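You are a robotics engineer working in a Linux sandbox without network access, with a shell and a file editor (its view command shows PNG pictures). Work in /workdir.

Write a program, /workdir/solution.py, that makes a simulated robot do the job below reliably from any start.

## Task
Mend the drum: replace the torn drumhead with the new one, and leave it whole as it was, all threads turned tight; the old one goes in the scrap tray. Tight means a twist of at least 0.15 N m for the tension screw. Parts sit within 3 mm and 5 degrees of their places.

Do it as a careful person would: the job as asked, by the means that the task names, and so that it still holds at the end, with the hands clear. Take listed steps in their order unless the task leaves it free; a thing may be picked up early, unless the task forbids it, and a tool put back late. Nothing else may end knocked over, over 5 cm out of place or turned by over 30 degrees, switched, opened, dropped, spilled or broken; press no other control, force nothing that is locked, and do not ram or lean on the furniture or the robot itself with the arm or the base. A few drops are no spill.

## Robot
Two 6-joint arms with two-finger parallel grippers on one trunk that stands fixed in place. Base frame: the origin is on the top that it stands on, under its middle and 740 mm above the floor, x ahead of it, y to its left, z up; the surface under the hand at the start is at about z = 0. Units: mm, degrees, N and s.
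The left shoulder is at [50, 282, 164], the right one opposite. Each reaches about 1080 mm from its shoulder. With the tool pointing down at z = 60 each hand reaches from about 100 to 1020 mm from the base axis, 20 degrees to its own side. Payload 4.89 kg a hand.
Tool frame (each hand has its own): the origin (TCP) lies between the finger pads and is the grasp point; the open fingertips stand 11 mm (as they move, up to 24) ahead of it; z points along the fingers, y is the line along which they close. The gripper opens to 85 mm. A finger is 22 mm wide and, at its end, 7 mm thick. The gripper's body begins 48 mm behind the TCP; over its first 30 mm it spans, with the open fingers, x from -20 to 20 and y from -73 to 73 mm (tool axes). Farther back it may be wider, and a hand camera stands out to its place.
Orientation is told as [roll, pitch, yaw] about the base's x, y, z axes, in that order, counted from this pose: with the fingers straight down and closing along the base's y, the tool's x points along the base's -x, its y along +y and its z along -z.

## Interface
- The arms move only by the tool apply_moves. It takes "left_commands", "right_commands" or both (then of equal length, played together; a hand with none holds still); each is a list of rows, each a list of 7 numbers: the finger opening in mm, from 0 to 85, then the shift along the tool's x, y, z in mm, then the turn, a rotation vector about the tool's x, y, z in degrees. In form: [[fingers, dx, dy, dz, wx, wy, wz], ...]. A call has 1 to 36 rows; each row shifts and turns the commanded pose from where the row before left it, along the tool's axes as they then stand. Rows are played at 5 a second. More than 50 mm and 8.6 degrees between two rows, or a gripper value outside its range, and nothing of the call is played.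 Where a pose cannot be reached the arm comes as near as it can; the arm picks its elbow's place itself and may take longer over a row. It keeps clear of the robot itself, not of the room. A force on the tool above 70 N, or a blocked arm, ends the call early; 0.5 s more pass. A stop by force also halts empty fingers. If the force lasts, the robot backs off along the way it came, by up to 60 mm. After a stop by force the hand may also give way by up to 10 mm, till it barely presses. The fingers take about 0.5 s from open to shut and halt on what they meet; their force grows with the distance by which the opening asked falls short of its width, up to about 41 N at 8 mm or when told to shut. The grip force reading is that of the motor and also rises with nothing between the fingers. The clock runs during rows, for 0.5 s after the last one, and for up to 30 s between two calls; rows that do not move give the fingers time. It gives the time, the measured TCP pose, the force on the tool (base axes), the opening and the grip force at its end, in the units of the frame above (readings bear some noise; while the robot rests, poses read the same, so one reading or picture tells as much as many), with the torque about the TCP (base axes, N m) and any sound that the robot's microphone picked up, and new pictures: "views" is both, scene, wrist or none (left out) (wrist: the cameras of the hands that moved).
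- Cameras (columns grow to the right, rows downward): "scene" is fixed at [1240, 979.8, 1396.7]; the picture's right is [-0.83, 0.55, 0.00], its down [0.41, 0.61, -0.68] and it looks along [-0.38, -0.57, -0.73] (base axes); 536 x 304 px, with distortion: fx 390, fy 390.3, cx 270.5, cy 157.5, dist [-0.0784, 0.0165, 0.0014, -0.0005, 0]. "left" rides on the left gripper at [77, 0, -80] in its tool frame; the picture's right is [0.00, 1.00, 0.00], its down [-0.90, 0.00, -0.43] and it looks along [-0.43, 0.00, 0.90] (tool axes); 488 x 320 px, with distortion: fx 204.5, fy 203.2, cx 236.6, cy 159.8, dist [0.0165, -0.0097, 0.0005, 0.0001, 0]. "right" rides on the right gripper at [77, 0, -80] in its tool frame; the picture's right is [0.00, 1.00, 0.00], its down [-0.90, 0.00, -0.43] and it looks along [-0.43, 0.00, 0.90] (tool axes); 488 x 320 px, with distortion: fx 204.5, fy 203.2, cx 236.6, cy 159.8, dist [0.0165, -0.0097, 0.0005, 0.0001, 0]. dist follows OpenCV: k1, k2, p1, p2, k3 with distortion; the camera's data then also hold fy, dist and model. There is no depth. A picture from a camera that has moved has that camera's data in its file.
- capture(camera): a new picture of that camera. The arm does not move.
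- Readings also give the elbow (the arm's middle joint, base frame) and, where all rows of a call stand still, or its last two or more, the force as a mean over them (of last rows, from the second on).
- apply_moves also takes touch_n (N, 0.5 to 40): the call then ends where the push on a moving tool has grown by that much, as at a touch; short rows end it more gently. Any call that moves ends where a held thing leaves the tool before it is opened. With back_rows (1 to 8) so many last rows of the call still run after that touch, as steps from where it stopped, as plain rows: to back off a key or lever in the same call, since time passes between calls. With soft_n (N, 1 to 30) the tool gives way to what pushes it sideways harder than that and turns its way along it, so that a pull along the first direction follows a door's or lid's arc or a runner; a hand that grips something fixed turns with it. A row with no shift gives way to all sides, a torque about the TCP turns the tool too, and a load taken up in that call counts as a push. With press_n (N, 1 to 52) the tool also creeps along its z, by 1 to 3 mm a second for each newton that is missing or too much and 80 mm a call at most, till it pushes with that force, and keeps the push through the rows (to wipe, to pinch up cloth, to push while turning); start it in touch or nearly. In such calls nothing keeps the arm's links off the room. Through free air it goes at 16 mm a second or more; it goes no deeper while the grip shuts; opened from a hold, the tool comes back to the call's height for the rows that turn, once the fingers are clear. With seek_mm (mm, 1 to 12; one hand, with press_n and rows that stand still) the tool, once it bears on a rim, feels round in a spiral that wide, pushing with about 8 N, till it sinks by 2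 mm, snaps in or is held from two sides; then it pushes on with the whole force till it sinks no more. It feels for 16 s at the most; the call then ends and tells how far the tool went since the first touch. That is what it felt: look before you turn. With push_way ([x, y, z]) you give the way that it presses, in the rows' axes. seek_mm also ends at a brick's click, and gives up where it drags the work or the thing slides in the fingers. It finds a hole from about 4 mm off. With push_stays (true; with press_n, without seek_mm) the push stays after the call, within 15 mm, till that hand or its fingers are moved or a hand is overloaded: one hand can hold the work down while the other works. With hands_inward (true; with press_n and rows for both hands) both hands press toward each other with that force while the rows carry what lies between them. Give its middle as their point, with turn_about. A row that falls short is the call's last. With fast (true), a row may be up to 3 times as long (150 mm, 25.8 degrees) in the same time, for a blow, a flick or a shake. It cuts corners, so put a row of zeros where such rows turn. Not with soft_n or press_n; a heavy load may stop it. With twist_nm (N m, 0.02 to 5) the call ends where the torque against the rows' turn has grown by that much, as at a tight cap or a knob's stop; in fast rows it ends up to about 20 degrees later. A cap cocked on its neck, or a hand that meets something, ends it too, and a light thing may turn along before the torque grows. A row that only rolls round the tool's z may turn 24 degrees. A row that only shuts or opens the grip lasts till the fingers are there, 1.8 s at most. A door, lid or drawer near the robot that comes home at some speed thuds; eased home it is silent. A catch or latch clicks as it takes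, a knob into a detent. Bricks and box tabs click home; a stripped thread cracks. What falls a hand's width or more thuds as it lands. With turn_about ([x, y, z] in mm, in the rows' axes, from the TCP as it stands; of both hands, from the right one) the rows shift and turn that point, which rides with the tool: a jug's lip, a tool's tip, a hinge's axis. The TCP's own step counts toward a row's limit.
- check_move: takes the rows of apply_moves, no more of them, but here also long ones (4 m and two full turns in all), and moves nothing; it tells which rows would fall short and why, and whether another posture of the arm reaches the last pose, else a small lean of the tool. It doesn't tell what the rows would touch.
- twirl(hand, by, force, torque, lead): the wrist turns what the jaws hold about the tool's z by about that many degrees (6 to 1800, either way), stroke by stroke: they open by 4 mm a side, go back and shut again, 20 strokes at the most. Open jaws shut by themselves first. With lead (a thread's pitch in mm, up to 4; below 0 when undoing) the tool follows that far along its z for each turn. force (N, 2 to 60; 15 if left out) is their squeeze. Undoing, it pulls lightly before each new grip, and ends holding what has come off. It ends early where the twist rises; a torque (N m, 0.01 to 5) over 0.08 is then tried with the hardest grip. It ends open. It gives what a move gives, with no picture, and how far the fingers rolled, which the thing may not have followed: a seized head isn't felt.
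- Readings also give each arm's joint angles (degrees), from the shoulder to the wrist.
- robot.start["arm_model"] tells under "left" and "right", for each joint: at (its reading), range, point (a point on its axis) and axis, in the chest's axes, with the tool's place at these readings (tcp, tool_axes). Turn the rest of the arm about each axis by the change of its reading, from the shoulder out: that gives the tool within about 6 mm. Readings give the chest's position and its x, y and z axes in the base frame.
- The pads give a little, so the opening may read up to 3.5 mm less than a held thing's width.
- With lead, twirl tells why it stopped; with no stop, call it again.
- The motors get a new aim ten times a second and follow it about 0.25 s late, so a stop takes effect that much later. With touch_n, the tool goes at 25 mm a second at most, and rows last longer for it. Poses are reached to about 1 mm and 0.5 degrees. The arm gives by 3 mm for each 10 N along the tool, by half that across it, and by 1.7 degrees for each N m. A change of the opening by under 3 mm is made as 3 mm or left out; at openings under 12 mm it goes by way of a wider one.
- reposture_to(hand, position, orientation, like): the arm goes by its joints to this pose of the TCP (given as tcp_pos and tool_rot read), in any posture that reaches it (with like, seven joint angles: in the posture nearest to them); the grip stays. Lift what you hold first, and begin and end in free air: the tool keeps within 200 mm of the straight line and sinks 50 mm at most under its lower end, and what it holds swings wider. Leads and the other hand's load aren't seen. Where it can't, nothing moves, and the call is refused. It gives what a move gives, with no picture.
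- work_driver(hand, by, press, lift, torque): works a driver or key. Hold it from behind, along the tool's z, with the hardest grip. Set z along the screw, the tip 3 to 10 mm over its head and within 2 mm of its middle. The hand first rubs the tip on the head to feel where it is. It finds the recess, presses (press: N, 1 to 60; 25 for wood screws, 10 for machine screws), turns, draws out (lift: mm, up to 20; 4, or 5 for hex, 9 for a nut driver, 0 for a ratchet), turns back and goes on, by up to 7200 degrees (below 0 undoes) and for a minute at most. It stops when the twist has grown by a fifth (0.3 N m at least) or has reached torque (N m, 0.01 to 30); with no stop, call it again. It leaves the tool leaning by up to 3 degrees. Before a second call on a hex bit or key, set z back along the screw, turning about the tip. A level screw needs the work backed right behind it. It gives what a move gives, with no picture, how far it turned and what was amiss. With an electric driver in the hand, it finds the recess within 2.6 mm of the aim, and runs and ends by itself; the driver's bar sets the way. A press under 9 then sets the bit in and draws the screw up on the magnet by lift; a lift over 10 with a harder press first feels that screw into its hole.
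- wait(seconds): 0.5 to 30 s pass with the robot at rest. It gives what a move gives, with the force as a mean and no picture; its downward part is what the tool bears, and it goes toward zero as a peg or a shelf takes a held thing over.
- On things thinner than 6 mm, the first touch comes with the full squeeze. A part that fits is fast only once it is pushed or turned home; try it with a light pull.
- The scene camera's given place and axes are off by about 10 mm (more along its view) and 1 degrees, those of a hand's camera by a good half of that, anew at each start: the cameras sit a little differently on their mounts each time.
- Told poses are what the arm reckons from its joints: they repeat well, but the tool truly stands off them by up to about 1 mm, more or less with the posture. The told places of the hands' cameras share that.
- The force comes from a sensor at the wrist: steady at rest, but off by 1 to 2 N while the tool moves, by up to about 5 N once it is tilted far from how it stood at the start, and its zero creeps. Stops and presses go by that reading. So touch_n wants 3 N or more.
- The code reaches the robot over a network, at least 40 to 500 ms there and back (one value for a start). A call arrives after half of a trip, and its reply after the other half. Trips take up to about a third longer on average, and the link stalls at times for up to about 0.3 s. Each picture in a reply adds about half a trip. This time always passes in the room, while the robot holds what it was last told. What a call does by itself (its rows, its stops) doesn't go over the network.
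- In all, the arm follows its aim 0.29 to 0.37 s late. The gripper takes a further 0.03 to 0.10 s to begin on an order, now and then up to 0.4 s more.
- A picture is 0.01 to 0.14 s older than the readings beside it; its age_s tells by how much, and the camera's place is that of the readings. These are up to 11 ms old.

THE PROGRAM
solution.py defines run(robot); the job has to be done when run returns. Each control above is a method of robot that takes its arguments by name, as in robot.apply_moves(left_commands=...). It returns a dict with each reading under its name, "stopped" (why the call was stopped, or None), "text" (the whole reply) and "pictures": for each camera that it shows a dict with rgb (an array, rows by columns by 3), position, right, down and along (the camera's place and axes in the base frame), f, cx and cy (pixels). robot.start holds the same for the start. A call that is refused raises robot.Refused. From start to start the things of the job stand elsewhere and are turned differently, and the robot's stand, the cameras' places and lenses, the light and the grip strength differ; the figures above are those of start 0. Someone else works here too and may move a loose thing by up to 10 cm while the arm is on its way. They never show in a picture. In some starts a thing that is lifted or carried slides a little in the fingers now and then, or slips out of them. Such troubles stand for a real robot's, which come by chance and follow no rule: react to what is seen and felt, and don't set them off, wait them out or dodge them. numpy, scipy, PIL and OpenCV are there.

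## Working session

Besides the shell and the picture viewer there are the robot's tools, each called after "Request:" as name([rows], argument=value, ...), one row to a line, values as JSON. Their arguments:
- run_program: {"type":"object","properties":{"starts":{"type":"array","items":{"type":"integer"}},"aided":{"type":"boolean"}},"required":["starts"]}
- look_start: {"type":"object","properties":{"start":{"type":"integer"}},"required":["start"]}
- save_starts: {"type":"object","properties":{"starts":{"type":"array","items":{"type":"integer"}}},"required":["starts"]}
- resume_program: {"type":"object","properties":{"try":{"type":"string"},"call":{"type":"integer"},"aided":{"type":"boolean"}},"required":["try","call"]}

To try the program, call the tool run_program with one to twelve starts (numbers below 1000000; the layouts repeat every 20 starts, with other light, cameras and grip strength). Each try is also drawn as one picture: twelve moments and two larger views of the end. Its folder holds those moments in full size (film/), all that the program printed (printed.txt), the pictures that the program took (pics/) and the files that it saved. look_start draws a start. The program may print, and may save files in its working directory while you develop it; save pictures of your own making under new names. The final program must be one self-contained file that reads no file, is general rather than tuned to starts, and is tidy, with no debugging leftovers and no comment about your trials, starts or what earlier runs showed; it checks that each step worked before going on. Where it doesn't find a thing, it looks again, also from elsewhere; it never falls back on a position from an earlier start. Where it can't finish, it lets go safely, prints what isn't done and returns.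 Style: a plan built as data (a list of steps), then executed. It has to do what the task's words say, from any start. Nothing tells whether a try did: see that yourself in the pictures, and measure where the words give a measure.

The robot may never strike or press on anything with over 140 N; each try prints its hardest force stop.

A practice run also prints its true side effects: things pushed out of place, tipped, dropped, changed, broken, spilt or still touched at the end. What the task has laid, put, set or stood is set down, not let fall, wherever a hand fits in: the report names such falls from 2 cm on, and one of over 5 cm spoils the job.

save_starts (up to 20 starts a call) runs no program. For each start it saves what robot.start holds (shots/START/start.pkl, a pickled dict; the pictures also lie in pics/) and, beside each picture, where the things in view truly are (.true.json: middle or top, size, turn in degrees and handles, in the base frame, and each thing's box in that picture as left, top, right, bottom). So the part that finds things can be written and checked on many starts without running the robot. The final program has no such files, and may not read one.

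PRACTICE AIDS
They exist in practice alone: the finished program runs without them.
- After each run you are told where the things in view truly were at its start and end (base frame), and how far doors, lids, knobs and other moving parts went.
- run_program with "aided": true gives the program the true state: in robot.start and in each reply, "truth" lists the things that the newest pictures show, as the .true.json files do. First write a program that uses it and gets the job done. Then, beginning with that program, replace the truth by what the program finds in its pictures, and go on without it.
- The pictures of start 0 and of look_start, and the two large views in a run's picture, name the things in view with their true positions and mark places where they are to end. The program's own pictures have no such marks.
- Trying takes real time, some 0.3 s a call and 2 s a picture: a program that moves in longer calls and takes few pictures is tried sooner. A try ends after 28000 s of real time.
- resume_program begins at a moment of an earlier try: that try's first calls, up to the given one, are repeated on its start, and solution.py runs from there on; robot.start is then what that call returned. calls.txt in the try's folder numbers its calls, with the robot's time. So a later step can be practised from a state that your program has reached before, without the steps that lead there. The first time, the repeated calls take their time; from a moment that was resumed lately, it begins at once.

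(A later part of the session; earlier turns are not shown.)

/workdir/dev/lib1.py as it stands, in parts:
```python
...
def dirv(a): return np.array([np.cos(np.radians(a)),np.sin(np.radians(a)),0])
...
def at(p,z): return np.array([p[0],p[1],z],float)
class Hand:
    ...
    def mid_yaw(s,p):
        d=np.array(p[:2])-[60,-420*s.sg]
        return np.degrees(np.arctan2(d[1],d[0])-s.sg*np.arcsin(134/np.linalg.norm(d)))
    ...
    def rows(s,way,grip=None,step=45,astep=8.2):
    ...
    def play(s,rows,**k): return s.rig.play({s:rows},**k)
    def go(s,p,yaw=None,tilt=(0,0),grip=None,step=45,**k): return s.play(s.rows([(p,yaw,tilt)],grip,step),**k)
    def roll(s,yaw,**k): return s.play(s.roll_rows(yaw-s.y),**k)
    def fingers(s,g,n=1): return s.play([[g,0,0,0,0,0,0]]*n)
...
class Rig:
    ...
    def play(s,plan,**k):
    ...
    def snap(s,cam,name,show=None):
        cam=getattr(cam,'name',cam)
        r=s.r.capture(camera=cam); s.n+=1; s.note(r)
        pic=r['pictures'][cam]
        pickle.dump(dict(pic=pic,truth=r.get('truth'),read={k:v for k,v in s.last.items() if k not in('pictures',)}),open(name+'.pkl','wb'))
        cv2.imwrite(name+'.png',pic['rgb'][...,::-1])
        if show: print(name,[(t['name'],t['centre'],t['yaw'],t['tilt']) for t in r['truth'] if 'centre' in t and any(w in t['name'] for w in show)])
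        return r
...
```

```bash
cd /workdir; for r in $(ls -d runs/* | tail -2); do echo $r; cat $r/printed.txt | sed -E 's/ err .* o [0-9.]+ [0-9.]+//' | cut -c1-200 | paste -sd' ' | sed 's/#/\n#/g'; done
cat > dev/e8.py <<'EOF'
def run(robot):
    g=Rig(robot); h=g.R
    h.go(h.p+[0,0,1.5],0.7)
    h.fingers(0,3); h.play([[0,0,0,0,0,0,0]]*3)
    p=h.p.copy()
    for i,dz in enumerate((3,8,15,40)):
        h.go(p+[0,0,dz],step=3); h.play([[0,0,0,0,0,0,0]]*3); g.snap('left',f'w{i}',['hoop','torn','small'])
    g.snap(h,'h1')
    h.go(p+[0,0,80]); h.go([630,-320,206]); g.snap('scene','s1',['hoop']); h.go([630,-320,60]); g.snap(h,'h2',['hoop'])
EOF
cat dev/lib1.py dev/e8.py > solution.py
```

```text
runs/008_start0

#1  t=3.9 l [419.8, 199.8, 330.4] [0.1, -25.2, 124.9] b0 [('drum leaflet', [200.0, -75.0, 133.0], 90.0, 0)] 
#3  t=5.6 r [619.8, -310.2, 249.3] [0.0, 0.2, -0.1] 
#4  t=7.9 r [620.1, -309.7, 99.3] [0.0, 0.1, -0.1] [-2.4, 18.5, 0.0, 106.6, 125.0, 90.0, -2.3] l1 [('drum leaflet', [200.0, -75.0, 133.0], 90.0, 0)] 
#6  t=9.4 r [620.1, -309.9, 39.7] [0.0, 0.2, -0.1] the right upper arm leant on something, up to 8 N [-2.4, 23.9, 0.0, 109.8, 133.5, 90.0, -2.3] l2 [('drum leaflet', [207.0, -77.0, 133.0], 92.0, 0)] 
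#8  t=10.5 r [640.4, -309.9, 39.6] [0.0, 0.2, -0.1] the right upper arm leant on something, up to 6 N [-2.4, 26.0, 0.0, 106.3, 132.1, 90.0, -2.3] l3 [('drum leaflet', [210.0, -77.0, 133.0], 92.0, 0)] 
#10  t=11.7 r [659.9, -310.2, 39.7] [0.0, 0.2, -0.1] the right upper arm leant on something, up to 5 N [-2.3, 28.1, 0.0, 102.9, 130.8, 90.0, -2.2] l4 [('drum leaflet', [213.0, -77.0, 133.0], 93.0, 0)] 
#12  t=12.8 r [680.5, -309.5, 39.4] [0.0, 0.2, -0.1] the right upper arm leant on something, up to 7 N [-2.2, 30.2, 0.0, 99.2, 129.2, 90.0, -2.1] l5 [('drum leaflet', [216.0, -78.0, 133.0], 94.0, 0)] 
#14  t=13.9 r [695.0, -309.9, 40.1] [0.0, 0.2, -0.1] the right upper arm leant on something, up to 7 N [-2.2, 31.8, 0.0, 96.6, 128.1, 90.0, -2.1] l6 [('drum leaflet', [217.0, -78.0, 133.0], 94.0, 0)] 
#16  t=15.0 r [710.0, -310.4, 39.6] [0.0, 0.2, -0.1] the right upper arm leant on something, up to 21 N [-2.1, 33.4, 0.0, 93.8, 127.1, 90.0, -2.0] l7 [('drum leaflet', [229.0, -76.0, 133.0], 97.0, 0)] 
#18  t=16.1 r [725.0, -309.9, 39.7] [0.0, 0.2, -0.1] [-2.1, 35.0, 0.0, 90.9, 125.7, 90.0, -2.0] l8 [('drum leaflet', [229.0, -76.0, 133.0], 97.0, 0)] 
#20  t=17.2 r [739.5, -310.1, 39.8] [0.0, 0.2, -0.1] [-2.0, 36.6, 0.0, 88.0, 124.5, 90.0, -1.9] l9 [('drum leaflet', [229.0, -76.0, 133.0], 97.0, 0)] 
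#22  t=18.3 r [755.2, -309.3, 40.4] [0.0, 0.1, -0.1] the right upper arm leant on something, up to 12 N [-1.9, 38.3, 0.0, 84.9, 123.1, 90.0, -1.8] l10 [('drum leaflet', [229.0, -76.0, 133.0], 97.0, 0)] 
#24  t=20.5 r [619.3, -310.0, 250.0] [0.0, -0.1, -0.1] the right upper arm leant on something, up to 13 N l11 [('drum leaflet', [229.0, -76.0, 133.0], 97.0, 0)]
runs/008_start7

#1  t=4.0 l [420.1, 199.9, 329.9] [0.0, -24.9, 124.9] b0 [('drum leaflet', [198.0, -111.0, 133.0], 89.0, 0)] 
#3  t=6.2 r [619.8, -309.8, 249.8] [0.0, 0.3, -0.1] 
#4  t=8.6 r [619.7, -310.3, 99.6] [0.0, 0.1, -0.1] [-2.5, 18.4, 0.0, 106.7, 125.0, 90.0, -2.4] l1 [] 
#6  t=10.3 r [619.6, -309.6, 39.4] [0.0, 0.1, -0.1] the right upper arm leant on something, up to 6 N [-2.4, 23.9, 0.0, 109.9, 133.6, 90.0, -2.4] l2 [('drum leaflet', [208.0, -113.0, 133.0], 91.0, 0)] 
#8  t=11.4 r [639.3, -310.2, 39.4] [0.0, 0.1, -0.1] [-2.4, 25.9, 0.0, 106.5, 132.3, 90.0, -2.3] l3 [('drum leaflet', [212.0, -114.0, 133.0], 92.0, 0)] 
#10  t=12.6 r [659.2, -309.8, 39.5] [0.0, 0.2, -0.1] the right upper arm leant on something, up to 7 N [-2.3, 28.0, 0.0, 103.1, 130.9, 90.0, -2.2] l4 [('drum leaflet', [215.0, -114.0, 133.0], 93.0, 0)] 
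#12  t=13.7 r [679.4, -309.7, 39.7] [0.0, 0.2, -0.1] the right upper arm leant on something, up to 9 N [-2.2, 30.1, 0.0, 99.4, 129.4, 90.0, -2.1] l5 [('drum leaflet', [217.0, -114.0, 133.0], 93.0, 0)] 
#14  t=14.9 r [694.4, -309.9, 40.2] [0.0, 0.1, 0.0] the right upper arm leant on something, up to 24 N [-2.2, 31.7, 0.0, 96.8, 128.3, 90.0, -2.1] l6 [('drum leaflet', [217.0, -114.0, 133.0], 93.0, 0)] 
#16  t=16.0 r [709.8, -309.6, 41.2] [-0.1, 0.0, 0.0] the right upper arm leant on something, up to 40 N hardest press of base, trunk or arm so far: 40 N [-2.1, 33.2, 0.0, 93.9, 127.1, 90.0, -2.1] l7 [('drum leaflet', [217.0, -114.0, 133.0], 93.0, 0)] 
#18  t=17.2 r [724.6, -309.7, 39.3] [0.0, 0.2, -0.1] the right upper arm leant on something, up to 55 N hardest press of base, trunk or arm so far: 53 N [-2.0, 35.0, 0.0, 91.0, 125.9, 90.0, -2.0] l8 [('drum leaflet', [283.0, -107.0, 133.0], 102.0, 0)] 
#20  t=18.3 r [739.4, -310.1, 38.9] [0.0, 0.2, -0.1] hardest press of base, trunk or arm so far: 53 N [-2.0, 36.7, 0.0, 88.1, 124.6, 90.0, -2.0] l9 [('drum leaflet', [283.0, -107.0, 133.0], 102.0, 0)] 
#22  t=19.5 r [754.4, -310.0, 39.6] [0.0, 0.1, -0.1] hardest press of base, trunk or arm so far: 53 N [-2.0, 38.3, 0.0, 85.1, 123.3, 90.0, -1.9] l10 [('drum leaflet', [283.0, -107.0, 133.0], 102.0, 0)] 
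#24  t=21.6 r [619.9, -310.1, 249.0] [0.0, 0.0, -0.1] hardest press of base, trunk or arm so far: 53 N l11 [('drum leaflet', [283.0, -107.0, 133.0], 102.0, 0)]
```

Request:
resume_program(try="runs/006_start0", call=135, aided=true)

```text
start 0: the program ran to its end; ended at 379 s after 21 calls; force stops 0; side effects: tom hoop is still touched; picture: runs/009_start0/film.png
truly, at the start (base frame, mm): small drum middle [576.0, -76.0, 50.0], turned 91.0 degrees; new drumhead middle [446.0, -312.0, 40.0], turned 84.0 degrees; drum hoop middle [576.0, -76.0, 102.0], turned 91.0 degrees; tension screw middle [506.0, -9.0, 94.0], turned 91.0 degrees; tension screw middle [509.0, -145.0, 94.0], turned 91.0 degrees; tension screw middle [645.0, -142.0, 94.0], turned 91.0 degrees; tension screw middle [642.0, -6.0, 94.0], turned 91.0 degrees; torn drumhead middle [576.0, -76.0, 92.0], turned 91.0 degrees; scrap tray top [468.0, 286.0, 5.0], turned 83.0 degrees; scrap tray middle [468.0, 286.0, 14.0], turned 83.0 degrees; screw stand middle [466.0, 64.0, 23.0], turned 81.0 degrees; drumhead stand middle [446.0, -312.0, 24.0], turned 84.0 degrees
truly, at the end (base frame, mm): small drum middle [575.0, -76.0, 50.0], turned 91.0 degrees; new drumhead middle [446.0, -312.0, 40.0], turned 84.0 degrees; drum hoop middle [629.0, -238.0, 34.0], turned 90.0 degrees; tension screw middle [490.0, 60.0, 41.0], turned 6.0 degrees; tension screw middle [395.0, 76.0, 41.0], turned -40.0 degrees; tension screw middle [443.0, 68.0, 41.0], turned -35.0 degrees; tension screw middle [536.0, 53.0, 43.0], turned 5.0 degrees; torn drumhead middle [575.0, -77.0, 92.0], turned 90.0 degrees; scrap tray top [468.0, 286.0, 5.0], turned 83.0 degrees; drumhead stand middle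 [446.0, -312.0, 24.0], turned 84.0 degrees; screw stand middle [466.0, 64.0, 23.0], turned 81.0 degrees; scrap tray middle [468.0, 286.0, 14.0], turned 83.0 degrees; drum leaflet middle [207.0, -77.0, 133.0], turned 91.0 degrees
, 0.1, 0.7] err [0.0, 0.1, -0.5] F [0.2, 0.2, 0.1] T [-0.02, 0.04, 0.03] o 25.6 0.1
#2  t=360.5 r [577.2, -158.8, 126.3] [-0.1, 0.1, 0.8] err [0.0, 0.1, -0.5] F [-0.1, 0.1, 0.3] T [-0.06, -0.05, 0.07] o 4.8 37.9
#3  t=362.0 r [577.2, -158.8, 126.3] [-0.1, 0.1, 0.7] err [0.0, 0.1, -0.5] F [0.3, 0.1, 0.6] T [-0.01, -0.07, 0.05] o 4.8 38.5
#4  t=363.2 r [577.1, -159.1, 129.2] [-0.4, 0.1, 0.7] err [-0.1, -0.2, -0.6] F [0.6, -0.2, -2.3] T [-0.1, 0.08, 0.01] o 4.8 38.3
#5  t=364.5 r [577.0, -159.0, 129.2] [-0.3, 0.1, 0.7] err [-0.2, -0.1, -0.6] F [0.6, -0.2, -2.0] T [-0.09, 0.11, 0.01] o 4.8 38.5
w0 [('small drum', [575.0, -76.0, 50.0], 91.0, 0), ('drum hoop', [576.0, -77.0, 104.0], 90.0, 1), ('torn drumhead', [575.0, -77.0, 92.0], 90.0, 0)]
#7  t=365.8 r [577.2, -159.2, 134.2] [-0.4, 0.1, 0.7] err [0.0, -0.3, -0.6] F [0.4, 0.1, -2.0] T [-0.15, 0.05, 0.0] o 4.8 38.0
#8  t=367.1 r [577.2, -159.4, 134.6] [-0.2, -0.2, 0.7] err [0.0, -0.5, -0.2] F [0.7, 0.4, -2.3] T [-0.21, 0.12, 0.0] o 4.8 38.7
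w1 [('small drum', [575.0, -76.0, 50.0], 91.0, 0), ('drum hoop', [576.0, -77.0, 109.0], 90.0, 1), ('torn drumhead', [575.0, -77.0, 92.0], 90.0, 0)]
#10  t=368.6 r [577.1, -159.2, 141.7] [-0.2, -0.1, 0.7] err [-0.1, -0.3, -0.1] F [0.5, 0.2, -2.2] T [-0.18, 0.06, -0.01] o 4.8 38.8
#11  t=370.0 r [577.2, -159.1, 141.8] [-0.2, -0.1, 0.7] err [0.0, -0.2, 0.0] F [0.4, 0.3, -2.2] T [-0.15, 0.05, 0.0] o 4.8 38.5
w2 [('small drum', [575.0, -76.0, 50.0], 91.0, 0), ('drum hoop', [576.0, -77.0, 116.0], 90.0, 1), ('torn drumhead', [575.0, -77.0, 92.0], 90.0, 0)]
#13  t=372.6 r [577.8, -158.8, 166.8] [-0.2, -0.1, 0.7] err [0.6, 0.1, 0.0] F [0.4, 0.0, -1.9] T [-0.15, 0.06, -0.01] o 4.8 38.5
#14  t=374.0 r [577.9, -158.8, 166.9] [-0.2, -0.1, 0.7] err [0.7, 0.1, 0.1] F [0.3, -0.2, -2.0] T [-0.11, 0.02, 0.0] o 4.8 38.9
w3 [('small drum', [575.0, -76.0, 50.0], 91.0, 0), ('drum hoop', [577.0, -77.0, 141.0], 90.0, 1), ('torn drumhead', [575.0, -77.0, 92.0], 90.0, 0)]
#17  t=375.2 r [577.4, -158.8, 206.8] [-0.2, -0.1, 0.7] err [0.2, 0.1, 0.0] F [0.1, 0.3, -2.2] T [-0.16, 0.02, 0.01] o 4.8 38.2
#18  t=376.8 r [630.0, -319.9, 205.6] [-0.1, 0.0, 0.8] err [0.0, 0.1, -0.4] F [0.4, 0.4, -1.7] T [-0.21, 0.08, 0.01] o 4.8 39.1
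s1 [('drum hoop', [629.0, -238.0, 180.0], 90.0, 1)]
#20  t=378.4 r [630.4, -319.8, 59.8] [-0.1, 0.0, 0.8] err [0.4, 0.2, -0.2] F [0.2, -0.1, -1.6] T [-0.12, 0.02, 0.02] o 4.8 38.5 the right upper arm leant on something, up to 16 N
h2 [('drum hoop', [629.0, -238.0, 34.0], 90.0, 1)]
```

```bash
cd /workdir; cat > dev/e9.py <<'EOF'
def run(robot):
    g=Rig(robot); L,R=g.L,g.R
    c=np.array(g.T['small drum'][0]['centre']); nh=np.array(g.T['new drumhead'][0]['centre']); st=np.array(g.T['screw stand'][0]['centre']); tr=np.array(g.T['scrap tray'][0]['centre'])
    g.play({L:L.rows([([440,200,420],0)],85),R:R.rows([([440,-230,420],0)],85)})
    g.snap(L,'sl'); g.snap(R,'sr'); g.snap('scene','sc')
    for h,park in((R,[450,-300,330]),(L,[450,300,330])):
        if h is R: L.go([450,300,330],0)
        m=h.mid_yaw(c); n=h.name[0]
        if h is L: c2=at(c,0)+np.array([-20,30,0])
        else: c2=c
        for i,(dy,off,z) in enumerate([(-135,0,270),(-45,40,215),(45,0,270),(135,-40,215)]):
            yaw=m+dy; p=at(c2,z)+off*dirv(yaw+90)
            h.roll(yaw); h.go(p); g.snap(h,f'c{n}{i}')
        h.go(at(h.p,280))
        if h is R:
            h.roll(-45); h.go([nh[0]+20,max(nh[1]+30,-310),230]); g.snap(h,'nr')
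            h.roll(90); h.go(at(st,230)-[20,0,0]); g.snap(h,'str')
        else:
            h.roll(-90); h.go(at(st,200)); g.snap(h,'stl'); h.go(at(tr,230)); g.snap(h,'trl')
            h.go([420,180,380]); h.roll(125); g.snap(h,'leaf',['leaflet'])
        h.roll(0); h.go(park)
EOF
cat dev/lib1.py dev/e9.py > solution.py
```

```text
(no output)
```

Request:
run_program(starts=[1,3,5,6,8,9,11,13,17,18,19,10], aided=true)

```text
start 1: the program ran to its end; ended at 60 s after 49 calls; force stops 0; side effects: none; picture: runs/010_start1/film.png
truly, at the start (base frame, mm): small drum middle [614.0, -225.0, 50.0], turned 99.0 degrees; new drumhead middle [410.0, -320.0, 40.0], turned 90.0 degrees; drum hoop middle [614.0, -225.0, 102.0], turned 99.0 degrees; tension screw middle [537.0, -168.0, 94.0], turned 99.0 degrees; tension screw middle [558.0, -302.0, 94.0], turned 99.0 degrees; tension screw middle [692.0, -281.0, 94.0], turned 99.0 degrees; tension screw middle [671.0, -147.0, 94.0], turned 99.0 degrees; torn drumhead middle [614.0, -225.0, 92.0], turned 99.0 degrees; scrap tray top [464.0, 273.0, 5.0], turned 107.0 degrees; screw stand middle [548.0, 63.0, 23.0], turned 112.0 degrees; scrap tray middle [464.0, 273.0, 14.0], turned 107.0 degrees; drumhead stand middle [410.0, -320.0, 24.0], turned 90.0 degrees
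truly, at the end (base frame, mm): small drum middle [614.0, -225.0, 50.0], turned 99.0 degrees; new drumhead middle [410.0, -320.0, 40.0], turned 90.0 degrees; drum hoop middle [614.0, -225.0, 102.0], turned 99.0 degrees; tension screw middle [537.0, -168.0, 94.0], turned 99.0 degrees; tension screw middle [558.0, -302.0, 94.0], turned 99.0 degrees; tension screw middle [692.0, -281.0, 94.0], turned 99.0 degrees; tension screw middle [671.0, -147.0, 94.0], turned 99.0 degrees; torn drumhead middle [614.0, -225.0, 92.0], turned 99.0 degrees; scrap tray top [464.0, 273.0, 5.0], turned 107.0 degrees; drumhead stand middle [410.0, -320.0, 24.0], turned 90.0 degrees; scrap tray middle [464.0, 273.0, 14.0], turned 107.0 degrees; screw stand middle [548.0, 63.0, 23.0], turned 112.0 degrees; drum leaflet middle [201.0, -77.0, 133.0], turned 91.0 degrees
3  t=26.1 r [528.6, 62.4, 229.9] [-0.1, 0.0, 89.8] err [0.6, -0.6, -0.1] F [-0.4, -0.3, 0.2] T [0.04, -0.05, -0.01] o 85.1 0.1
#25  t=28.5 r [528.8, 62.7, 229.7] [0.0, -0.1, -0.2] err [0.8, -0.3, -0.3] F [0.0, -0.5, 0.2] T [0.06, 0.01, 0.02] o 85.1 0.0
#26  t=31.0 r [449.8, -300.0, 330.1] [0.2, -0.2, -0.2] err [-0.2, 0.0, 0.1] F [0.1, 0.0, 0.2] T [-0.02, 0.04, 0.01] o 85.1 0.1
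#27  t=33.3 l [450.2, 298.3, 330.0] [-0.2, -0.1, -173.8] err [0.2, -1.7, 0.0] F [0.0, 0.2, 0.1] T [-0.03, -0.02, -0.01] o 85.1 0.1
#28  t=36.5 l [608.4, -192.2, 268.2] [-0.2, -0.1, -173.6] err [14.4, 2.8, -1.8] F [-0.2, 0.2, 0.1] T [-0.06, -0.03, -0.03] o 85.1 0.0
#30  t=38.1 l [608.6, -191.5, 268.9] [-0.1, 0.1, -83.5] err [14.6, 3.5, -1.1] F [0.6, 0.5, 0.1] T [-0.07, 0.09, -0.01] o 85.1 0.0
#31  t=39.2 l [648.3, -187.3, 213.4] [-0.2, 0.1, -83.7] err [14.4, 4.4, -1.6] F [0.3, -0.2, 0.3] T [0.03, 0.03, 0.01] o 85.1 0.1
#33  t=40.7 l [648.4, -187.3, 213.7] [0.2, 0.2, 6.6] err [14.5, 4.4, -1.3] F [0.2, 0.0, 0.0] T [-0.02, 0.0, 0.01] o 85.1 0.1
#34  t=41.9 l [608.8, -191.8, 268.5] [0.1, 0.0, 6.4] err [14.8, 3.2, -1.5] F [-0.2, -0.2, 0.2] T [0.03, -0.05, -0.03] o 85.1 0.0
#36  t=43.5 l [608.8, -191.8, 268.4] [0.2, -0.1, 96.5] err [14.8, 3.2, -1.6] F [0.2, 0.0, -0.4] T [-0.02, 0.02, -0.01] o 85.1 0.1
#37  t=44.6 l [648.5, -187.2, 213.9] [0.3, -0.1, 96.3] err [14.6, 4.5, -1.1] F [-0.5, -0.2, 0.1] T [0.01, -0.08, 0.01] o 85.1 0.0
#39  t=45.7 l [648.3, -187.6, 278.4] [0.0, 0.1, 96.3] err [14.4, 4.1, -1.6] F [0.0, 0.2, -0.1] T [-0.01, -0.02, -0.02] o 85.1 0.1
#40  t=48.2 l [648.2, -186.9, 279.3] [0.0, -0.1, -88.4] err [14.3, 4.8, -0.7] F [0.1, -0.2, -0.3] T [0.04, 0.0, -0.04] o 85.1 0.0
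#41  t=50.5 l [555.7, 65.9, 199.9] [0.0, -0.2, -88.3] err [7.7, 2.9, -0.1] F [0.3, 0.0, 0.1] T [0.01, 0.01, 0.0] o 85.1 0.0
#43  t=52.5 l [465.3, 272.0, 230.1] [0.0, -0.2, -88.3] err [1.3, -1.0, 0.1] F [0.4, -0.3, -0.4] T [0.04, 0.03, -0.01] o 85.1 0.0
#45  t=54.3 l [423.1, 177.8, 380.7] [0.1, 0.1, -88.3] err [3.1, -2.2, 0.7] F [-0.2, 0.5, -0.4] T [-0.07, -0.03, -0.02] o 85.1 0.0
#46  t=57.0 l [423.8, 177.4, 380.5] [-0.3, -0.3, 126.7] err [3.8, -2.6, 0.5] F [-0.3, 0.4, 0.1] T [-0.07, -0.04, -0.02] o 85.1 0.0
leaf [('drum leaflet', [201.0, -77.0, 133.0], 91.0, 0)]
#48  t=59.0 l [423.8, 177.4, 380.4] [0.0, 0.1, 1.4] err [3.8, -2.6, 0.4] F [-0.1, 0.5, 0.7] T [-0.07, -0.02, 0.0] o 85.1 0.1
#49  t=60.3 l [450.5, 298.6, 330.6] [-0.2, 0.2, 1.5] err [0.5, -1.4, 0.6] F [-0.1, -0.5, 0.0] T [0.07, -0.04, 0.01] o 85.1 0.1

start 3: the program ran to its end; ended at 70 s after 49 calls; force stops 0; side effects: none; picture: runs/010_start3/film.png
truly, at the start (base frame, mm): small drum middle [468.0, -37.0, 50.0], turned 86.0 degrees; new drumhead middle [429.0, -341.0, 40.0], turned 72.0 degrees; drum hoop middle [468.0, -37.0, 102.0], turned 86.0 degrees; tension screw middle [405.0, 36.0, 94.0], turned 86.0 degrees; tension screw middle [395.0, -99.0, 94.0], turned 86.0 degrees; tension screw middle [531.0, -109.0, 94.0], turned 86.0 degrees; tension screw middle [541.0, 26.0, 94.0], turned 86.0 degrees; torn drumhead middle [468.0, -37.0, 92.0], turned 86.0 degrees; scrap tray top [448.0, 269.0, 5.0], turned 87.0 degrees; scrap tray middle [448.0, 269.0, 14.0], turned 87.0 degrees; screw stand middle [532.0, 112.0, 23.0], turned 86.0 degrees; drumhead stand middle [429.0, -341.0, 24.0], turned 72.0 degrees; drum leaflet middle [203.0, -60.0, 133.0], turned 90.0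 degrees
truly, at the end (base frame, mm): small drum middle [468.0, -37.0, 50.0], turned 86.0 degrees; new drumhead middle [429.0, -341.0, 40.0], turned 72.0 degrees; drum hoop middle [468.0, -37.0, 102.0], turned 86.0 degrees; tension screw middle [405.0, 36.0, 94.0], turned 86.0 degrees; tension screw middle [395.0, -99.0, 94.0], turned 86.0 degrees; tension screw middle [531.0, -109.0, 94.0], turned 86.0 degrees; tension screw middle [541.0, 26.0, 94.0], turned 86.0 degrees; torn drumhead middle [468.0, -37.0, 92.0], turned 86.0 degrees; scrap tray top [448.0, 269.0, 5.0], turned 87.0 degrees; drumhead stand middle [429.0, -341.0, 24.0], turned 72.0 degrees; scrap tray middle [448.0, 269.0, 14.0], turned 87.0 degrees; screw stand middle [532.0, 112.0, 23.0], turned 86.0 degrees; drum leaflet middle [203.0, -60.0, 133.0], turned 90.0 degrees
t=31.7 r [512.3, 111.4, 230.1] [0.1, -0.1, 90.0] err [0.3, -0.6, 0.1] F [0.7, 0.1, 0.0] T [-0.03, 0.07, 0.0] o 85.1 0.0
#25  t=34.6 r [511.8, 112.1, 230.2] [0.0, -0.1, 0.1] err [-0.2, 0.1, 0.2] F [0.5, 0.2, 0.4] T [-0.02, 0.07, -0.01] o 85.1 0.1
#26  t=37.5 r [449.3, -300.4, 330.0] [0.3, -0.2, 0.2] err [-0.7, -0.4, -0.0] F [0.0, 0.7, 0.4] T [-0.08, 0.01, -0.01] o 85.1 0.1
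#27  t=40.0 l [449.6, 299.5, 329.9] [-0.2, -0.2, -170.5] err [-0.4, -0.5, -0.1] F [-0.5, -0.2, 0.0] T [0.03, -0.08, -0.01] o 85.1 0.0
#28  t=42.5 l [447.4, -7.0, 269.9] [-0.3, -0.1, -170.3] err [-0.6, 0.0, -0.1] F [-0.4, 0.2, 0.2] T [-0.03, -0.05, 0.0] o 85.1 0.1
#30  t=44.6 l [447.4, -6.9, 269.9] [0.0, -0.1, -80.4] err [-0.6, 0.1, -0.1] F [-0.5, 0.4, 0.2] T [-0.05, -0.06, 0.01] o 85.1 0.1
#31  t=45.9 l [487.4, -0.8, 214.6] [-0.2, -0.1, -80.7] err [-0.1, -0.3, -0.4] F [-0.7, -0.1, 0.3] T [0.01, -0.1, 0.0] o 85.1 0.0
#33  t=47.9 l [487.1, -0.8, 214.7] [0.1, -0.2, 9.5] err [-0.4, -0.3, -0.3] F [-0.5, -0.2, 0.3] T [0.02, -0.08, 0.0] o 85.1 0.1
#34  t=49.2 l [447.5, -7.2, 270.2] [0.0, -0.3, 9.3] err [-0.5, -0.2, 0.2] F [0.3, -0.2, -0.3] T [0.05, 0.05, -0.02] o 85.1 0.0
#36  t=51.4 l [448.1, -6.9, 269.6] [0.1, -0.2, 99.3] err [0.1, 0.1, -0.4] F [-0.1, 0.1, -0.4] T [-0.01, -0.01, -0.01] o 85.1 0.1
#37  t=52.7 l [487.2, -0.1, 214.8] [0.2, -0.2, 99.3] err [-0.3, 0.4, -0.2] F [0.0, 0.2, 0.3] T [-0.03, -0.01, 0.01] o 85.1 0.1
#39  t=54.4 l [487.4, -0.2, 279.9] [0.0, -0.2, 99.3] err [-0.1, 0.3, -0.1] F [0.0, 0.2, -0.2] T [-0.03, 0.0, -0.02] o 85.1 0.1
#40  t=57.2 l [487.4, -0.3, 279.5] [-0.1, -0.2, -90.0] err [-0.1, 0.2, -0.5] F [-0.2, 0.3, -0.4] T [-0.04, -0.01, -0.01] o 85.1 0.0
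#41  t=58.8 l [532.0, 113.1, 199.9] [-0.2, -0.4, -90.0] err [0.0, 1.1, -0.1] F [-0.5, 0.0, 0.6] T [0.0, -0.07, 0.01] o 85.1 0.1
#43  t=61.1 l [447.7, 268.9, 230.2] [0.0, -0.4, -90.0] err [-0.3, -0.1, 0.2] F [-0.1, 0.0, 0.1] T [0.02, -0.03, -0.01] o 85.1 0.0
#45  t=63.1 l [419.4, 180.4, 379.5] [0.0, 0.1, -90.0] err [-0.6, 0.4, -0.5] F [-0.3, 0.3, -0.2] T [-0.04, -0.05, 0.0] o 85.1 0.0
#46  t=66.1 l [420.0, 179.8, 379.9] [0.0, -0.2, 125.2] err [0.0, -0.2, -0.1] F [-0.1, 0.0, 0.2] T [-0.01, -0.01, -0.01] o 85.1 0.0
leaf [('drum leaflet', [203.0, -60.0, 133.0], 90.0, 0)]
#48  t=68.5 l [419.8, 179.8, 379.6] [0.0, -0.1, -0.2] err [-0.2, -0.2, -0.4] F [-0.1, 0.0, -0.2] T [0.01, -0.01, 0.01] o 85.1 0.0
#49  t=70.1 l [449.1, 300.1, 329.8] [-0.2, -0.1, 0.0] err [-0.9, 0.1, -0.2] F [-0.2, -0.4, 0.5] T [0.07, -0.03, -0.02] o 85.1 0.0

start 5: the program ran to its end; ended at 68 s after 49 calls; force stops 0; side effects: none; picture: runs/010_start5/film.png
truly, at the start (base frame, mm): small drum middle [557.0, -11.0, 50.0], turned 89.0 degrees; new drumhead middle [444.0, -227.0, 40.0], turned 96.0 degrees; drum hoop middle [557.0, -11.0, 102.0], turned 89.0 degrees; tension screw middle [490.0, 58.0, 94.0], turned 89.0 degrees; tension screw middle [487.0, -78.0, 94.0], turned 89.0 degrees; tension screw middle [623.0, -81.0, 94.0], turned 89.0 degrees; tension screw middle [626.0, 55.0, 94.0], turned 89.0 degrees; torn drumhead middle [557.0, -11.0, 92.0], turned 89.0 degrees; scrap tray top [467.0, 350.0, 5.0], turned 85.0 degrees; drumhead stand middle [444.0, -227.0, 24.0], turned 96.0 degrees; screw stand middle [514.0, 155.0, 23.0], turned 88.0 degrees; scrap tray middle [467.0, 350.0, 14.0], turned 85.0 degrees; drum leaflet middle [199.0, 8.0, 133.0], turned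 91.0 degrees
truly, at the end (base frame, mm): small drum middle [557.0, -11.0, 50.0], turned 89.0 degrees; new drumhead middle [444.0, -227.0, 40.0], turned 96.0 degrees; drum hoop middle [557.0, -11.0, 102.0], turned 89.0 degrees; tension screw middle [490.0, 58.0, 94.0], turned 89.0 degrees; tension screw middle [487.0, -78.0, 94.0], turned 89.0 degrees; tension screw middle [623.0, -81.0, 94.0], turned 89.0 degrees; tension screw middle [626.0, 55.0, 94.0], turned 89.0 degrees; torn drumhead middle [557.0, -11.0, 92.0], turned 89.0 degrees; scrap tray top [467.0, 350.0, 5.0], turned 85.0 degrees; drumhead stand middle [444.0, -227.0, 24.0], turned 96.0 degrees; scrap tray middle [467.0, 350.0, 14.0], turned 85.0 degrees; screw stand middle [514.0, 155.0, 23.0], turned 88.0 degrees
, 0.0] o 85.0 0.1
#23  t=29.6 r [493.2, 155.9, 229.8] [0.1, 0.3, 90.0] err [-0.8, 0.9, -0.2] F [-0.4, 0.1, -0.3] T [-0.01, -0.08, 0.0] o 85.0 0.1
#25  t=31.6 r [493.5, 155.3, 229.9] [-0.1, 0.0, -0.1] err [-0.5, 0.3, -0.1] F [-0.1, -0.1, 0.1] T [0.02, -0.03, 0.0] o 85.0 0.0
#26  t=34.7 r [449.3, -300.6, 330.3] [0.3, 0.0, 0.1] err [-0.7, -0.6, 0.3] F [0.2, 0.5, -0.1] T [-0.06, 0.02, 0.01] o 85.0 0.0
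#27  t=37.1 l [449.8, 299.7, 329.9] [-0.2, -0.1, -164.5] err [-0.2, -0.3, -0.1] F [0.1, 0.1, 0.2] T [-0.02, 0.01, 0.01] o 85.0 0.0
#28  t=40.2 l [536.8, 19.5, 269.6] [-0.1, -0.1, -164.3] err [-0.2, 0.5, -0.4] F [-0.4, 0.4, 0.1] T [-0.07, -0.05, 0.01] o 85.0 0.1
#30  t=42.3 l [536.6, 19.5, 269.9] [0.0, -0.1, -74.1] err [-0.4, 0.5, -0.1] F [0.1, -0.1, 0.6] T [0.01, 0.02, 0.01] o 85.0 0.0
#31  t=44.4 l [574.6, 29.7, 214.9] [0.0, -0.1, -74.2] err [-0.9, -0.2, -0.1] F [0.0, 0.0, 0.0] T [-0.02, 0.0, 0.0] o 85.0 0.0
#33  t=46.3 l [574.6, 29.7, 214.8] [0.0, -0.2, 15.8] err [-0.9, -0.2, -0.2] F [-0.4, 0.4, 0.3] T [-0.06, -0.05, 0.0] o 85.0 0.1
#34  t=47.6 l [535.5, 19.3, 269.4] [0.0, -0.3, 15.8] err [-1.5, 0.3, -0.6] F [0.0, -0.2, 0.2] T [0.03, 0.0, -0.01] o 85.0 0.2
#36  t=49.6 l [535.9, 19.3, 269.3] [0.0, -0.1, 106.1] err [-1.1, 0.3, -0.7] F [-0.2, 0.4, 0.2] T [-0.07, -0.03, 0.0] o 85.0 0.1
#37  t=50.8 l [575.0, 30.1, 214.4] [0.1, -0.1, 105.9] err [-0.5, 0.2, -0.6] F [-0.2, 0.2, 0.2] T [-0.03, -0.03, 0.0] o 85.0 0.0
#39  t=52.4 l [574.5, 29.7, 279.3] [-0.1, -0.1, 105.9] err [-1.0, -0.2, -0.7] F [-0.1, 0.1, -0.7] T [0.0, 0.0, 0.0] o 85.0 0.1
#40  t=55.2 l [574.5, 29.7, 279.3] [0.0, 0.0, -90.0] err [-1.0, -0.2, -0.7] F [0.0, -0.1, -0.1] T [0.01, -0.01, 0.0] o 85.0 0.0
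#41  t=56.9 l [513.0, 155.2, 199.4] [0.0, -0.2, -90.0] err [-1.0, 0.2, -0.6] F [-0.1, 0.0, 0.4] T [0.01, -0.02, 0.01] o 85.0 0.0
#43  t=59.1 l [466.0, 349.9, 230.1] [0.1, -0.2, -90.0] err [-1.0, -0.1, 0.1] F [0.2, -0.1, 0.2] T [0.02, 0.02, 0.0] o 85.0 0.1
#45  t=61.5 l [419.4, 180.5, 379.3] [0.1, 0.2, -90.0] err [-0.6, 0.5, -0.7] F [0.2, 0.5, -0.2] T [-0.07, 0.03, 0.0] o 85.0 0.0
#46  t=64.3 l [420.1, 180.0, 380.1] [0.0, 0.0, 125.2] err [0.1, -0.0, 0.1] F [-0.1, 0.4, 0.5] T [-0.06, -0.01, 0.01] o 85.0 0.1
leaf [('drum leaflet', [199.0, 8.0, 133.0], 91.0, 0)]
#48  t=66.7 l [420.0, 180.2, 379.3] [0.0, -0.1, -0.2] err [0.0, 0.2, -0.7] F [-0.3, 0.2, -0.3] T [-0.03, -0.04, 0.01] o 85.0 0.0
#49  t=68.2 l [449.6, 300.6, 329.2] [-0.2, 0.0, 0.0] err [-0.4, 0.6, -0.8] F [0.1, -0.4, 0.0] T [0.06, 0.01, 0.0] o 85.0 0.0

start 6: the program ran to its end; ended at 67 s after 49 calls; force stops 0; side effects: none; picture: runs/010_start6/film.png
truly, at the start (base frame, mm): small drum middle [504.0, -89.0, 50.0], turned 58.0 degrees; new drumhead middle [433.0, -343.0, 40.0], turned 79.0 degrees; drum hoop middle [504.0, -89.0, 102.0], turned 58.0 degrees; tension screw middle [483.0, 5.0, 94.0], turned 58.0 degrees; tension screw middle [410.0, -110.0, 94.0], turned 58.0 degrees; tension screw middle [525.0, -182.0, 94.0], turned 58.0 degrees; tension screw middle [598.0, -68.0, 94.0], turned 58.0 degrees; torn drumhead middle [504.0, -89.0, 92.0], turned 58.0 degrees; scrap tray top [470.0, 249.0, 5.0], turned 90.0 degrees; drumhead stand middle [433.0, -343.0, 24.0], turned 79.0 degrees; screw stand middle [507.0, 86.0, 23.0], turned 102.0 degrees; scrap tray middle [470.0, 249.0, 14.0], turned 90.0 degrees
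truly, at the end (base frame, mm): small drum middle [504.0, -89.0, 50.0], turned 58.0 degrees; new drumhead middle [433.0, -343.0, 40.0], turned 79.0 degrees; drum hoop middle [504.0, -89.0, 102.0], turned 58.0 degrees; tension screw middle [483.0, 5.0, 94.0], turned 58.0 degrees; tension screw middle [410.0, -110.0, 94.0], turned 58.0 degrees; tension screw middle [525.0, -182.0, 94.0], turned 58.0 degrees; tension screw middle [598.0, -68.0, 94.0], turned 58.0 degrees; torn drumhead middle [504.0, -89.0, 92.0], turned 58.0 degrees; scrap tray top [470.0, 249.0, 5.0], turned 90.0 degrees; drumhead stand middle [433.0, -343.0, 24.0], turned 79.0 degrees; scrap tray middle [470.0, 249.0, 14.0], turned 90.0 degrees; screw stand middle [507.0, 86.0, 23.0], turned 102.0 degrees; drum leaflet middle [200.0, -60.0, 133.0], turned 89.0 degrees
=29.3 r [487.1, 86.6, 230.1] [0.1, -0.1, 90.1] err [0.1, 0.6, 0.1] F [0.3, -0.3, 0.2] T [0.03, 0.03, 0.01] o 85.2 0.1
#25  t=31.2 r [487.2, 86.2, 230.2] [0.0, -0.3, -0.2] err [0.2, 0.2, 0.2] F [0.6, -0.7, 0.0] T [0.08, 0.07, 0.0] o 85.2 0.1
#26  t=33.9 r [450.1, -300.0, 330.1] [0.1, -0.1, 0.0] err [0.1, -0.0, 0.1] F [0.0, 0.0, 0.5] T [-0.02, 0.01, 0.0] o 85.2 0.1
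#27  t=36.3 l [449.9, 299.7, 329.2] [-0.1, -0.1, -172.5] err [-0.1, -0.3, -0.8] F [-0.7, 0.1, 0.1] T [-0.01, -0.11, 0.01] o 85.2 0.2
#28  t=39.9 l [484.1, -58.6, 269.6] [-0.1, -0.1, -172.4] err [0.1, 0.4, -0.4] F [-1.5, 0.6, 0.2] T [-0.07, -0.22, 0.01] o 85.2 0.1
#30  t=42.8 l [484.1, -58.6, 269.5] [-0.1, -0.1, -82.6] err [0.1, 0.4, -0.5] F [-0.8, -0.3, -0.3] T [0.04, -0.1, 0.0] o 85.2 0.1
#31  t=44.0 l [523.5, -53.3, 214.0] [-0.2, -0.1, -82.6] err [-0.2, 0.5, -1.0] F [-0.6, 0.3, -0.4] T [-0.04, -0.08, 0.02] o 85.2 0.1
#33  t=46.0 l [523.4, -53.4, 214.2] [0.0, -0.2, 7.5] err [-0.3, 0.4, -0.8] F [-0.9, 0.4, 0.0] T [-0.05, -0.12, 0.01] o 85.2 0.0
#34  t=47.2 l [483.0, -58.7, 269.9] [-0.1, -0.3, 7.3] err [-1.0, 0.3, -0.1] F [-0.5, 0.7, -0.3] T [-0.1, -0.05, -0.02] o 85.2 0.0
#36  t=49.2 l [483.5, -58.8, 269.3] [0.0, -0.2, 97.5] err [-0.5, 0.2, -0.7] F [-0.9, -0.1, 0.0] T [0.02, -0.12, 0.01] o 85.2 0.0
#37  t=50.4 l [523.2, -53.6, 214.1] [0.1, -0.2, 97.3] err [-0.5, 0.2, -0.9] F [-1.6, -0.2, -0.5] T [0.04, -0.23, 0.01] o 85.2 0.1
#39  t=52.0 l [523.4, -53.8, 279.5] [0.0, -0.1, 97.3] err [-0.3, -0.0, -0.5] F [-1.7, 0.2, -0.1] T [-0.02, -0.24, -0.01] o 85.2 0.0
#40  t=54.6 l [523.4, -53.7, 279.1] [-0.1, -0.2, -90.1] err [-0.3, 0.1, -0.9] F [-1.4, 0.2, -0.6] T [0.0, -0.2, 0.0] o 85.2 0.0
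#41  t=56.3 l [506.4, 86.4, 199.4] [0.0, -0.4, -90.0] err [-0.6, 0.4, -0.6] F [-0.7, 0.1, 0.1] T [0.01, -0.11, 0.01] o 85.2 0.1
#43  t=58.2 l [469.5, 249.1, 228.7] [0.0, -0.4, -90.0] err [-0.5, 0.1, -1.3] F [-1.0, 0.2, -0.1] T [-0.01, -0.15, 0.01] o 85.2 0.1
#45  t=60.2 l [418.9, 180.1, 379.2] [0.1, -0.1, -90.0] err [-1.1, 0.1, -0.8] F [-1.1, 0.0, 0.0] T [0.01, -0.16, -0.01] o 85.2 0.1
#46  t=63.1 l [419.4, 179.9, 379.7] [-0.1, 0.0, 125.1] err [-0.6, -0.1, -0.3] F [-0.7, 0.5, 0.0] T [-0.06, -0.08, 0.0] o 85.2 0.0
leaf [('drum leaflet', [200.0, -60.0, 133.0], 89.0, 0)]
#48  t=65.4 l [419.4, 179.9, 379.2] [-0.2, -0.1, 0.1] err [-0.6, -0.1, -0.8] F [-0.5, -0.3, 0.2] T [0.05, -0.08, 0.0] o 85.2 0.0
#49  t=66.9 l [450.1, 300.3, 329.5] [-0.4, 0.0, 0.2] err [0.1, 0.3, -0.5] F [-0.7, 0.4, -0.4] T [-0.04, -0.11, 0.01] o 85.2 0.1

start 8: the program ran to its end; ended at 66 s after 49 calls; force stops 0; side effects: none; picture: runs/010_start8/film.png
truly, at the start (base frame, mm): small drum middle [585.0, -147.0, 50.0], turned 133.0 degrees; new drumhead middle [409.0, -390.0, 40.0], turned 88.0 degrees; drum hoop middle [585.0, -147.0, 102.0], turned 133.0 degrees; tension screw middle [489.0, -144.0, 94.0], turned 133.0 degrees; tension screw middle [581.0, -243.0, 94.0], turned 133.0 degrees; tension screw middle [681.0, -151.0, 94.0], turned 133.0 degrees; tension screw middle [588.0, -52.0, 94.0], turned 133.0 degrees; torn drumhead middle [585.0, -147.0, 92.0], turned 133.0 degrees; scrap tray top [457.0, 214.0, 5.0], turned 107.0 degrees; drumhead stand middle [409.0, -390.0, 24.0], turned 88.0 degrees; drum leaflet middle [205.0, -152.0, 133.0], turned 90.0 degrees; screw stand middle [560.0, 13.0, 23.0], turned 91.0 degrees; scrap tray middle [457.0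, 214.0, 14.0], turned 107.0 degrees
truly, at the end (base frame, mm): small drum middle [585.0, -147.0, 50.0], turned 133.0 degrees; new drumhead middle [409.0, -390.0, 40.0], turned 88.0 degrees; drum hoop middle [585.0, -147.0, 102.0], turned 133.0 degrees; tension screw middle [489.0, -144.0, 94.0], turned 133.0 degrees; tension screw middle [581.0, -243.0, 94.0], turned 133.0 degrees; tension screw middle [681.0, -151.0, 94.0], turned 133.0 degrees; tension screw middle [588.0, -52.0, 94.0], turned 133.0 degrees; torn drumhead middle [585.0, -147.0, 92.0], turned 133.0 degrees; scrap tray top [457.0, 214.0, 5.0], turned 107.0 degrees; drumhead stand middle [409.0, -390.0, 24.0], turned 88.0 degrees; scrap tray middle [457.0, 214.0, 14.0], turned 107.0 degrees; drum leaflet middle [205.0, -152.0, 133.0], turned 90.0 degrees; screw stand middle [560.0, 13.0, 23.0], turned 91.0 degrees
13.8, 230.4] [0.1, 0.0, 90.0] err [0.1, 0.8, 0.4] F [-0.2, -0.6, 0.0] T [0.08, -0.03, 0.0] o 85.1 0.2
#25  t=30.9 r [540.3, 13.4, 230.6] [0.0, -0.2, -0.3] err [0.3, 0.4, 0.6] F [-0.1, -0.3, -0.2] T [0.04, -0.02, 0.0] o 85.1 0.2
#26  t=33.4 r [449.7, -299.1, 330.0] [0.2, -0.3, -0.1] err [-0.3, 0.9, -0.0] F [0.1, 0.3, -0.1] T [-0.04, 0.01, -0.01] o 85.1 0.1
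#27  t=35.8 l [449.6, 300.0, 329.6] [-0.1, 0.0, -172.3] err [-0.4, 0.0, -0.4] F [-0.3, 0.0, 0.9] T [-0.01, -0.01, 0.0] o 85.1 0.0
#28  t=39.5 l [564.7, -116.5, 270.5] [0.0, -0.1, -172.1] err [-0.3, 0.5, 0.5] F [-0.7, -0.1, -0.2] T [0.01, -0.08, 0.0] o 85.1 0.1
#30  t=42.3 l [563.7, -117.0, 270.5] [0.0, -0.2, -82.1] err [-1.3, 0.0, 0.5] F [-0.6, 0.3, -0.1] T [-0.05, -0.06, -0.02] o 85.1 0.0
#31  t=43.5 l [603.8, -111.8, 214.8] [-0.1, -0.2, -82.1] err [-0.8, -0.2, -0.2] F [-0.9, 0.3, 0.4] T [-0.07, -0.1, 0.0] o 85.1 0.0
#33  t=45.4 l [603.5, -111.7, 214.9] [-0.1, -0.2, 7.8] err [-1.1, -0.1, -0.1] F [-1.0, 0.8, 0.5] T [-0.12, -0.1, 0.0] o 85.1 0.1
#34  t=46.6 l [564.1, -117.5, 270.3] [-0.1, -0.3, 7.7] err [-0.9, -0.5, 0.3] F [-0.5, -0.4, 0.3] T [0.04, -0.03, -0.02] o 85.1 0.0
#36  t=48.6 l [564.4, -117.5, 270.1] [0.0, -0.1, 98.0] err [-0.6, -0.5, 0.1] F [-0.1, -0.1, -0.1] T [0.0, -0.01, -0.02] o 85.1 0.1
#37  t=49.8 l [604.1, -111.5, 214.7] [0.1, -0.1, 97.9] err [-0.5, 0.1, -0.3] F [-0.8, 0.1, 0.6] T [-0.03, -0.09, 0.01] o 85.1 0.0
#39  t=51.3 l [603.7, -111.9, 280.0] [0.0, -0.1, 97.9] err [-0.9, -0.3, -0.0] F [-0.6, 0.6, 0.5] T [-0.1, -0.05, -0.01] o 85.1 0.0
#40  t=53.9 l [603.8, -112.0, 279.9] [0.1, 0.0, -90.1] err [-0.8, -0.4, -0.1] F [-0.2, -0.3, -0.1] T [0.02, 0.01, -0.02] o 85.1 0.0
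#41  t=55.5 l [558.3, 13.3, 200.0] [0.2, -0.2, -89.8] err [-1.7, 0.3, 0.0] F [-1.0, 0.3, 0.6] T [-0.03, -0.12, 0.01] o 85.1 0.0
#43  t=57.9 l [455.0, 213.1, 229.7] [0.2, -0.2, -89.9] err [-2.0, -0.9, -0.3] F [-0.9, -0.7, 1.3] T [0.08, -0.12, -0.03] o 85.1 0.1
#45  t=59.8 l [418.0, 179.4, 380.4] [0.2, 0.0, -89.9] err [-2.0, -0.6, 0.4] F [0.0, 0.3, 0.1] T [-0.06, 0.01, 0.0] o 85.1 0.1
#46  t=62.6 l [418.4, 179.6, 379.9] [0.1, 0.1, 125.4] err [-1.6, -0.4, -0.1] F [-0.8, 0.0, 0.2] T [-0.01, -0.11, 0.01] o 85.1 0.1
leaf [('drum leaflet', [205.0, -152.0, 133.0], 90.0, 0)]
#48  t=64.9 l [418.4, 179.4, 380.1] [-0.1, -0.1, -0.2] err [-1.6, -0.6, 0.1] F [-0.4, 0.2, 0.7] T [-0.06, -0.02, 0.0] o 85.1 0.0
#49  t=66.4 l [448.0, 299.2, 329.9] [-0.2, -0.1, -0.1] err [-2.0, -0.8, -0.1] F [-0.9, 0.3, 1.7] T [-0.03, -0.13, -0.03] o 85.1 0.1

start 9: the program ran to its end; ended at 83 s after 49 calls; force stops 0; side effects: none; picture: runs/010_start9/film.png
truly, at the start (base frame, mm): small drum middle [574.0, 29.0, 50.0], turned 76.0 degrees; new drumhead middle [445.0, -214.0, 40.0], turned 68.0 degrees; drum hoop middle [574.0, 29.0, 102.0], turned 76.0 degrees; tension screw middle [525.0, 112.0, 94.0], turned 76.0 degrees; tension screw middle [492.0, -20.0, 94.0], turned 76.0 degrees; tension screw middle [623.0, -54.0, 94.0], turned 76.0 degrees; tension screw middle [657.0, 78.0, 94.0], turned 76.0 degrees; torn drumhead middle [574.0, 29.0, 92.0], turned 76.0 degrees; scrap tray top [450.0, 371.0, 5.0], turned 107.0 degrees; drumhead stand middle [445.0, -214.0, 24.0], turned 68.0 degrees; screw stand middle [476.0, 188.0, 23.0], turned 92.0 degrees; scrap tray middle [450.0, 371.0, 14.0], turned 107.0 degrees; drum leaflet middle [197.0, -29.0, 133.0],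 turned 89.0 degrees
truly, at the end (base frame, mm): small drum middle [574.0, 29.0, 50.0], turned 76.0 degrees; new drumhead middle [445.0, -214.0, 40.0], turned 68.0 degrees; drum hoop middle [574.0, 29.0, 102.0], turned 76.0 degrees; tension screw middle [525.0, 112.0, 94.0], turned 76.0 degrees; tension screw middle [492.0, -20.0, 94.0], turned 76.0 degrees; tension screw middle [623.0, -54.0, 94.0], turned 76.0 degrees; tension screw middle [657.0, 78.0, 94.0], turned 76.0 degrees; torn drumhead middle [574.0, 29.0, 92.0], turned 76.0 degrees; scrap tray top [450.0, 371.0, 5.0], turned 107.0 degrees; drumhead stand middle [445.0, -214.0, 24.0], turned 68.0 degrees; scrap tray middle [450.0, 371.0, 14.0], turned 107.0 degrees; screw stand middle [476.0, 188.0, 23.0], turned 92.0 degrees; drum leaflet middle [197.0, -29.0, 133.0], turned 89.0 degrees
, 0.0] o 85.1 0.0
#23  t=37.1 r [455.0, 187.5, 229.8] [-0.1, 0.1, 90.1] err [-1.0, -0.5, -0.2] F [-0.2, -0.4, -0.5] T [0.06, -0.04, -0.01] o 85.1 0.0
#25  t=39.9 r [455.7, 187.3, 229.3] [-0.1, -0.2, 0.1] err [-0.3, -0.7, -0.7] F [-0.9, -1.2, -1.0] T [0.06, -0.09, 0.08] o 85.1 0.0
#26  t=43.5 r [449.7, -300.8, 329.5] [0.1, -0.2, -0.1] err [-0.3, -0.8, -0.5] F [-0.1, 0.2, 0.0] T [-0.04, 0.01, 0.0] o 85.1 0.1
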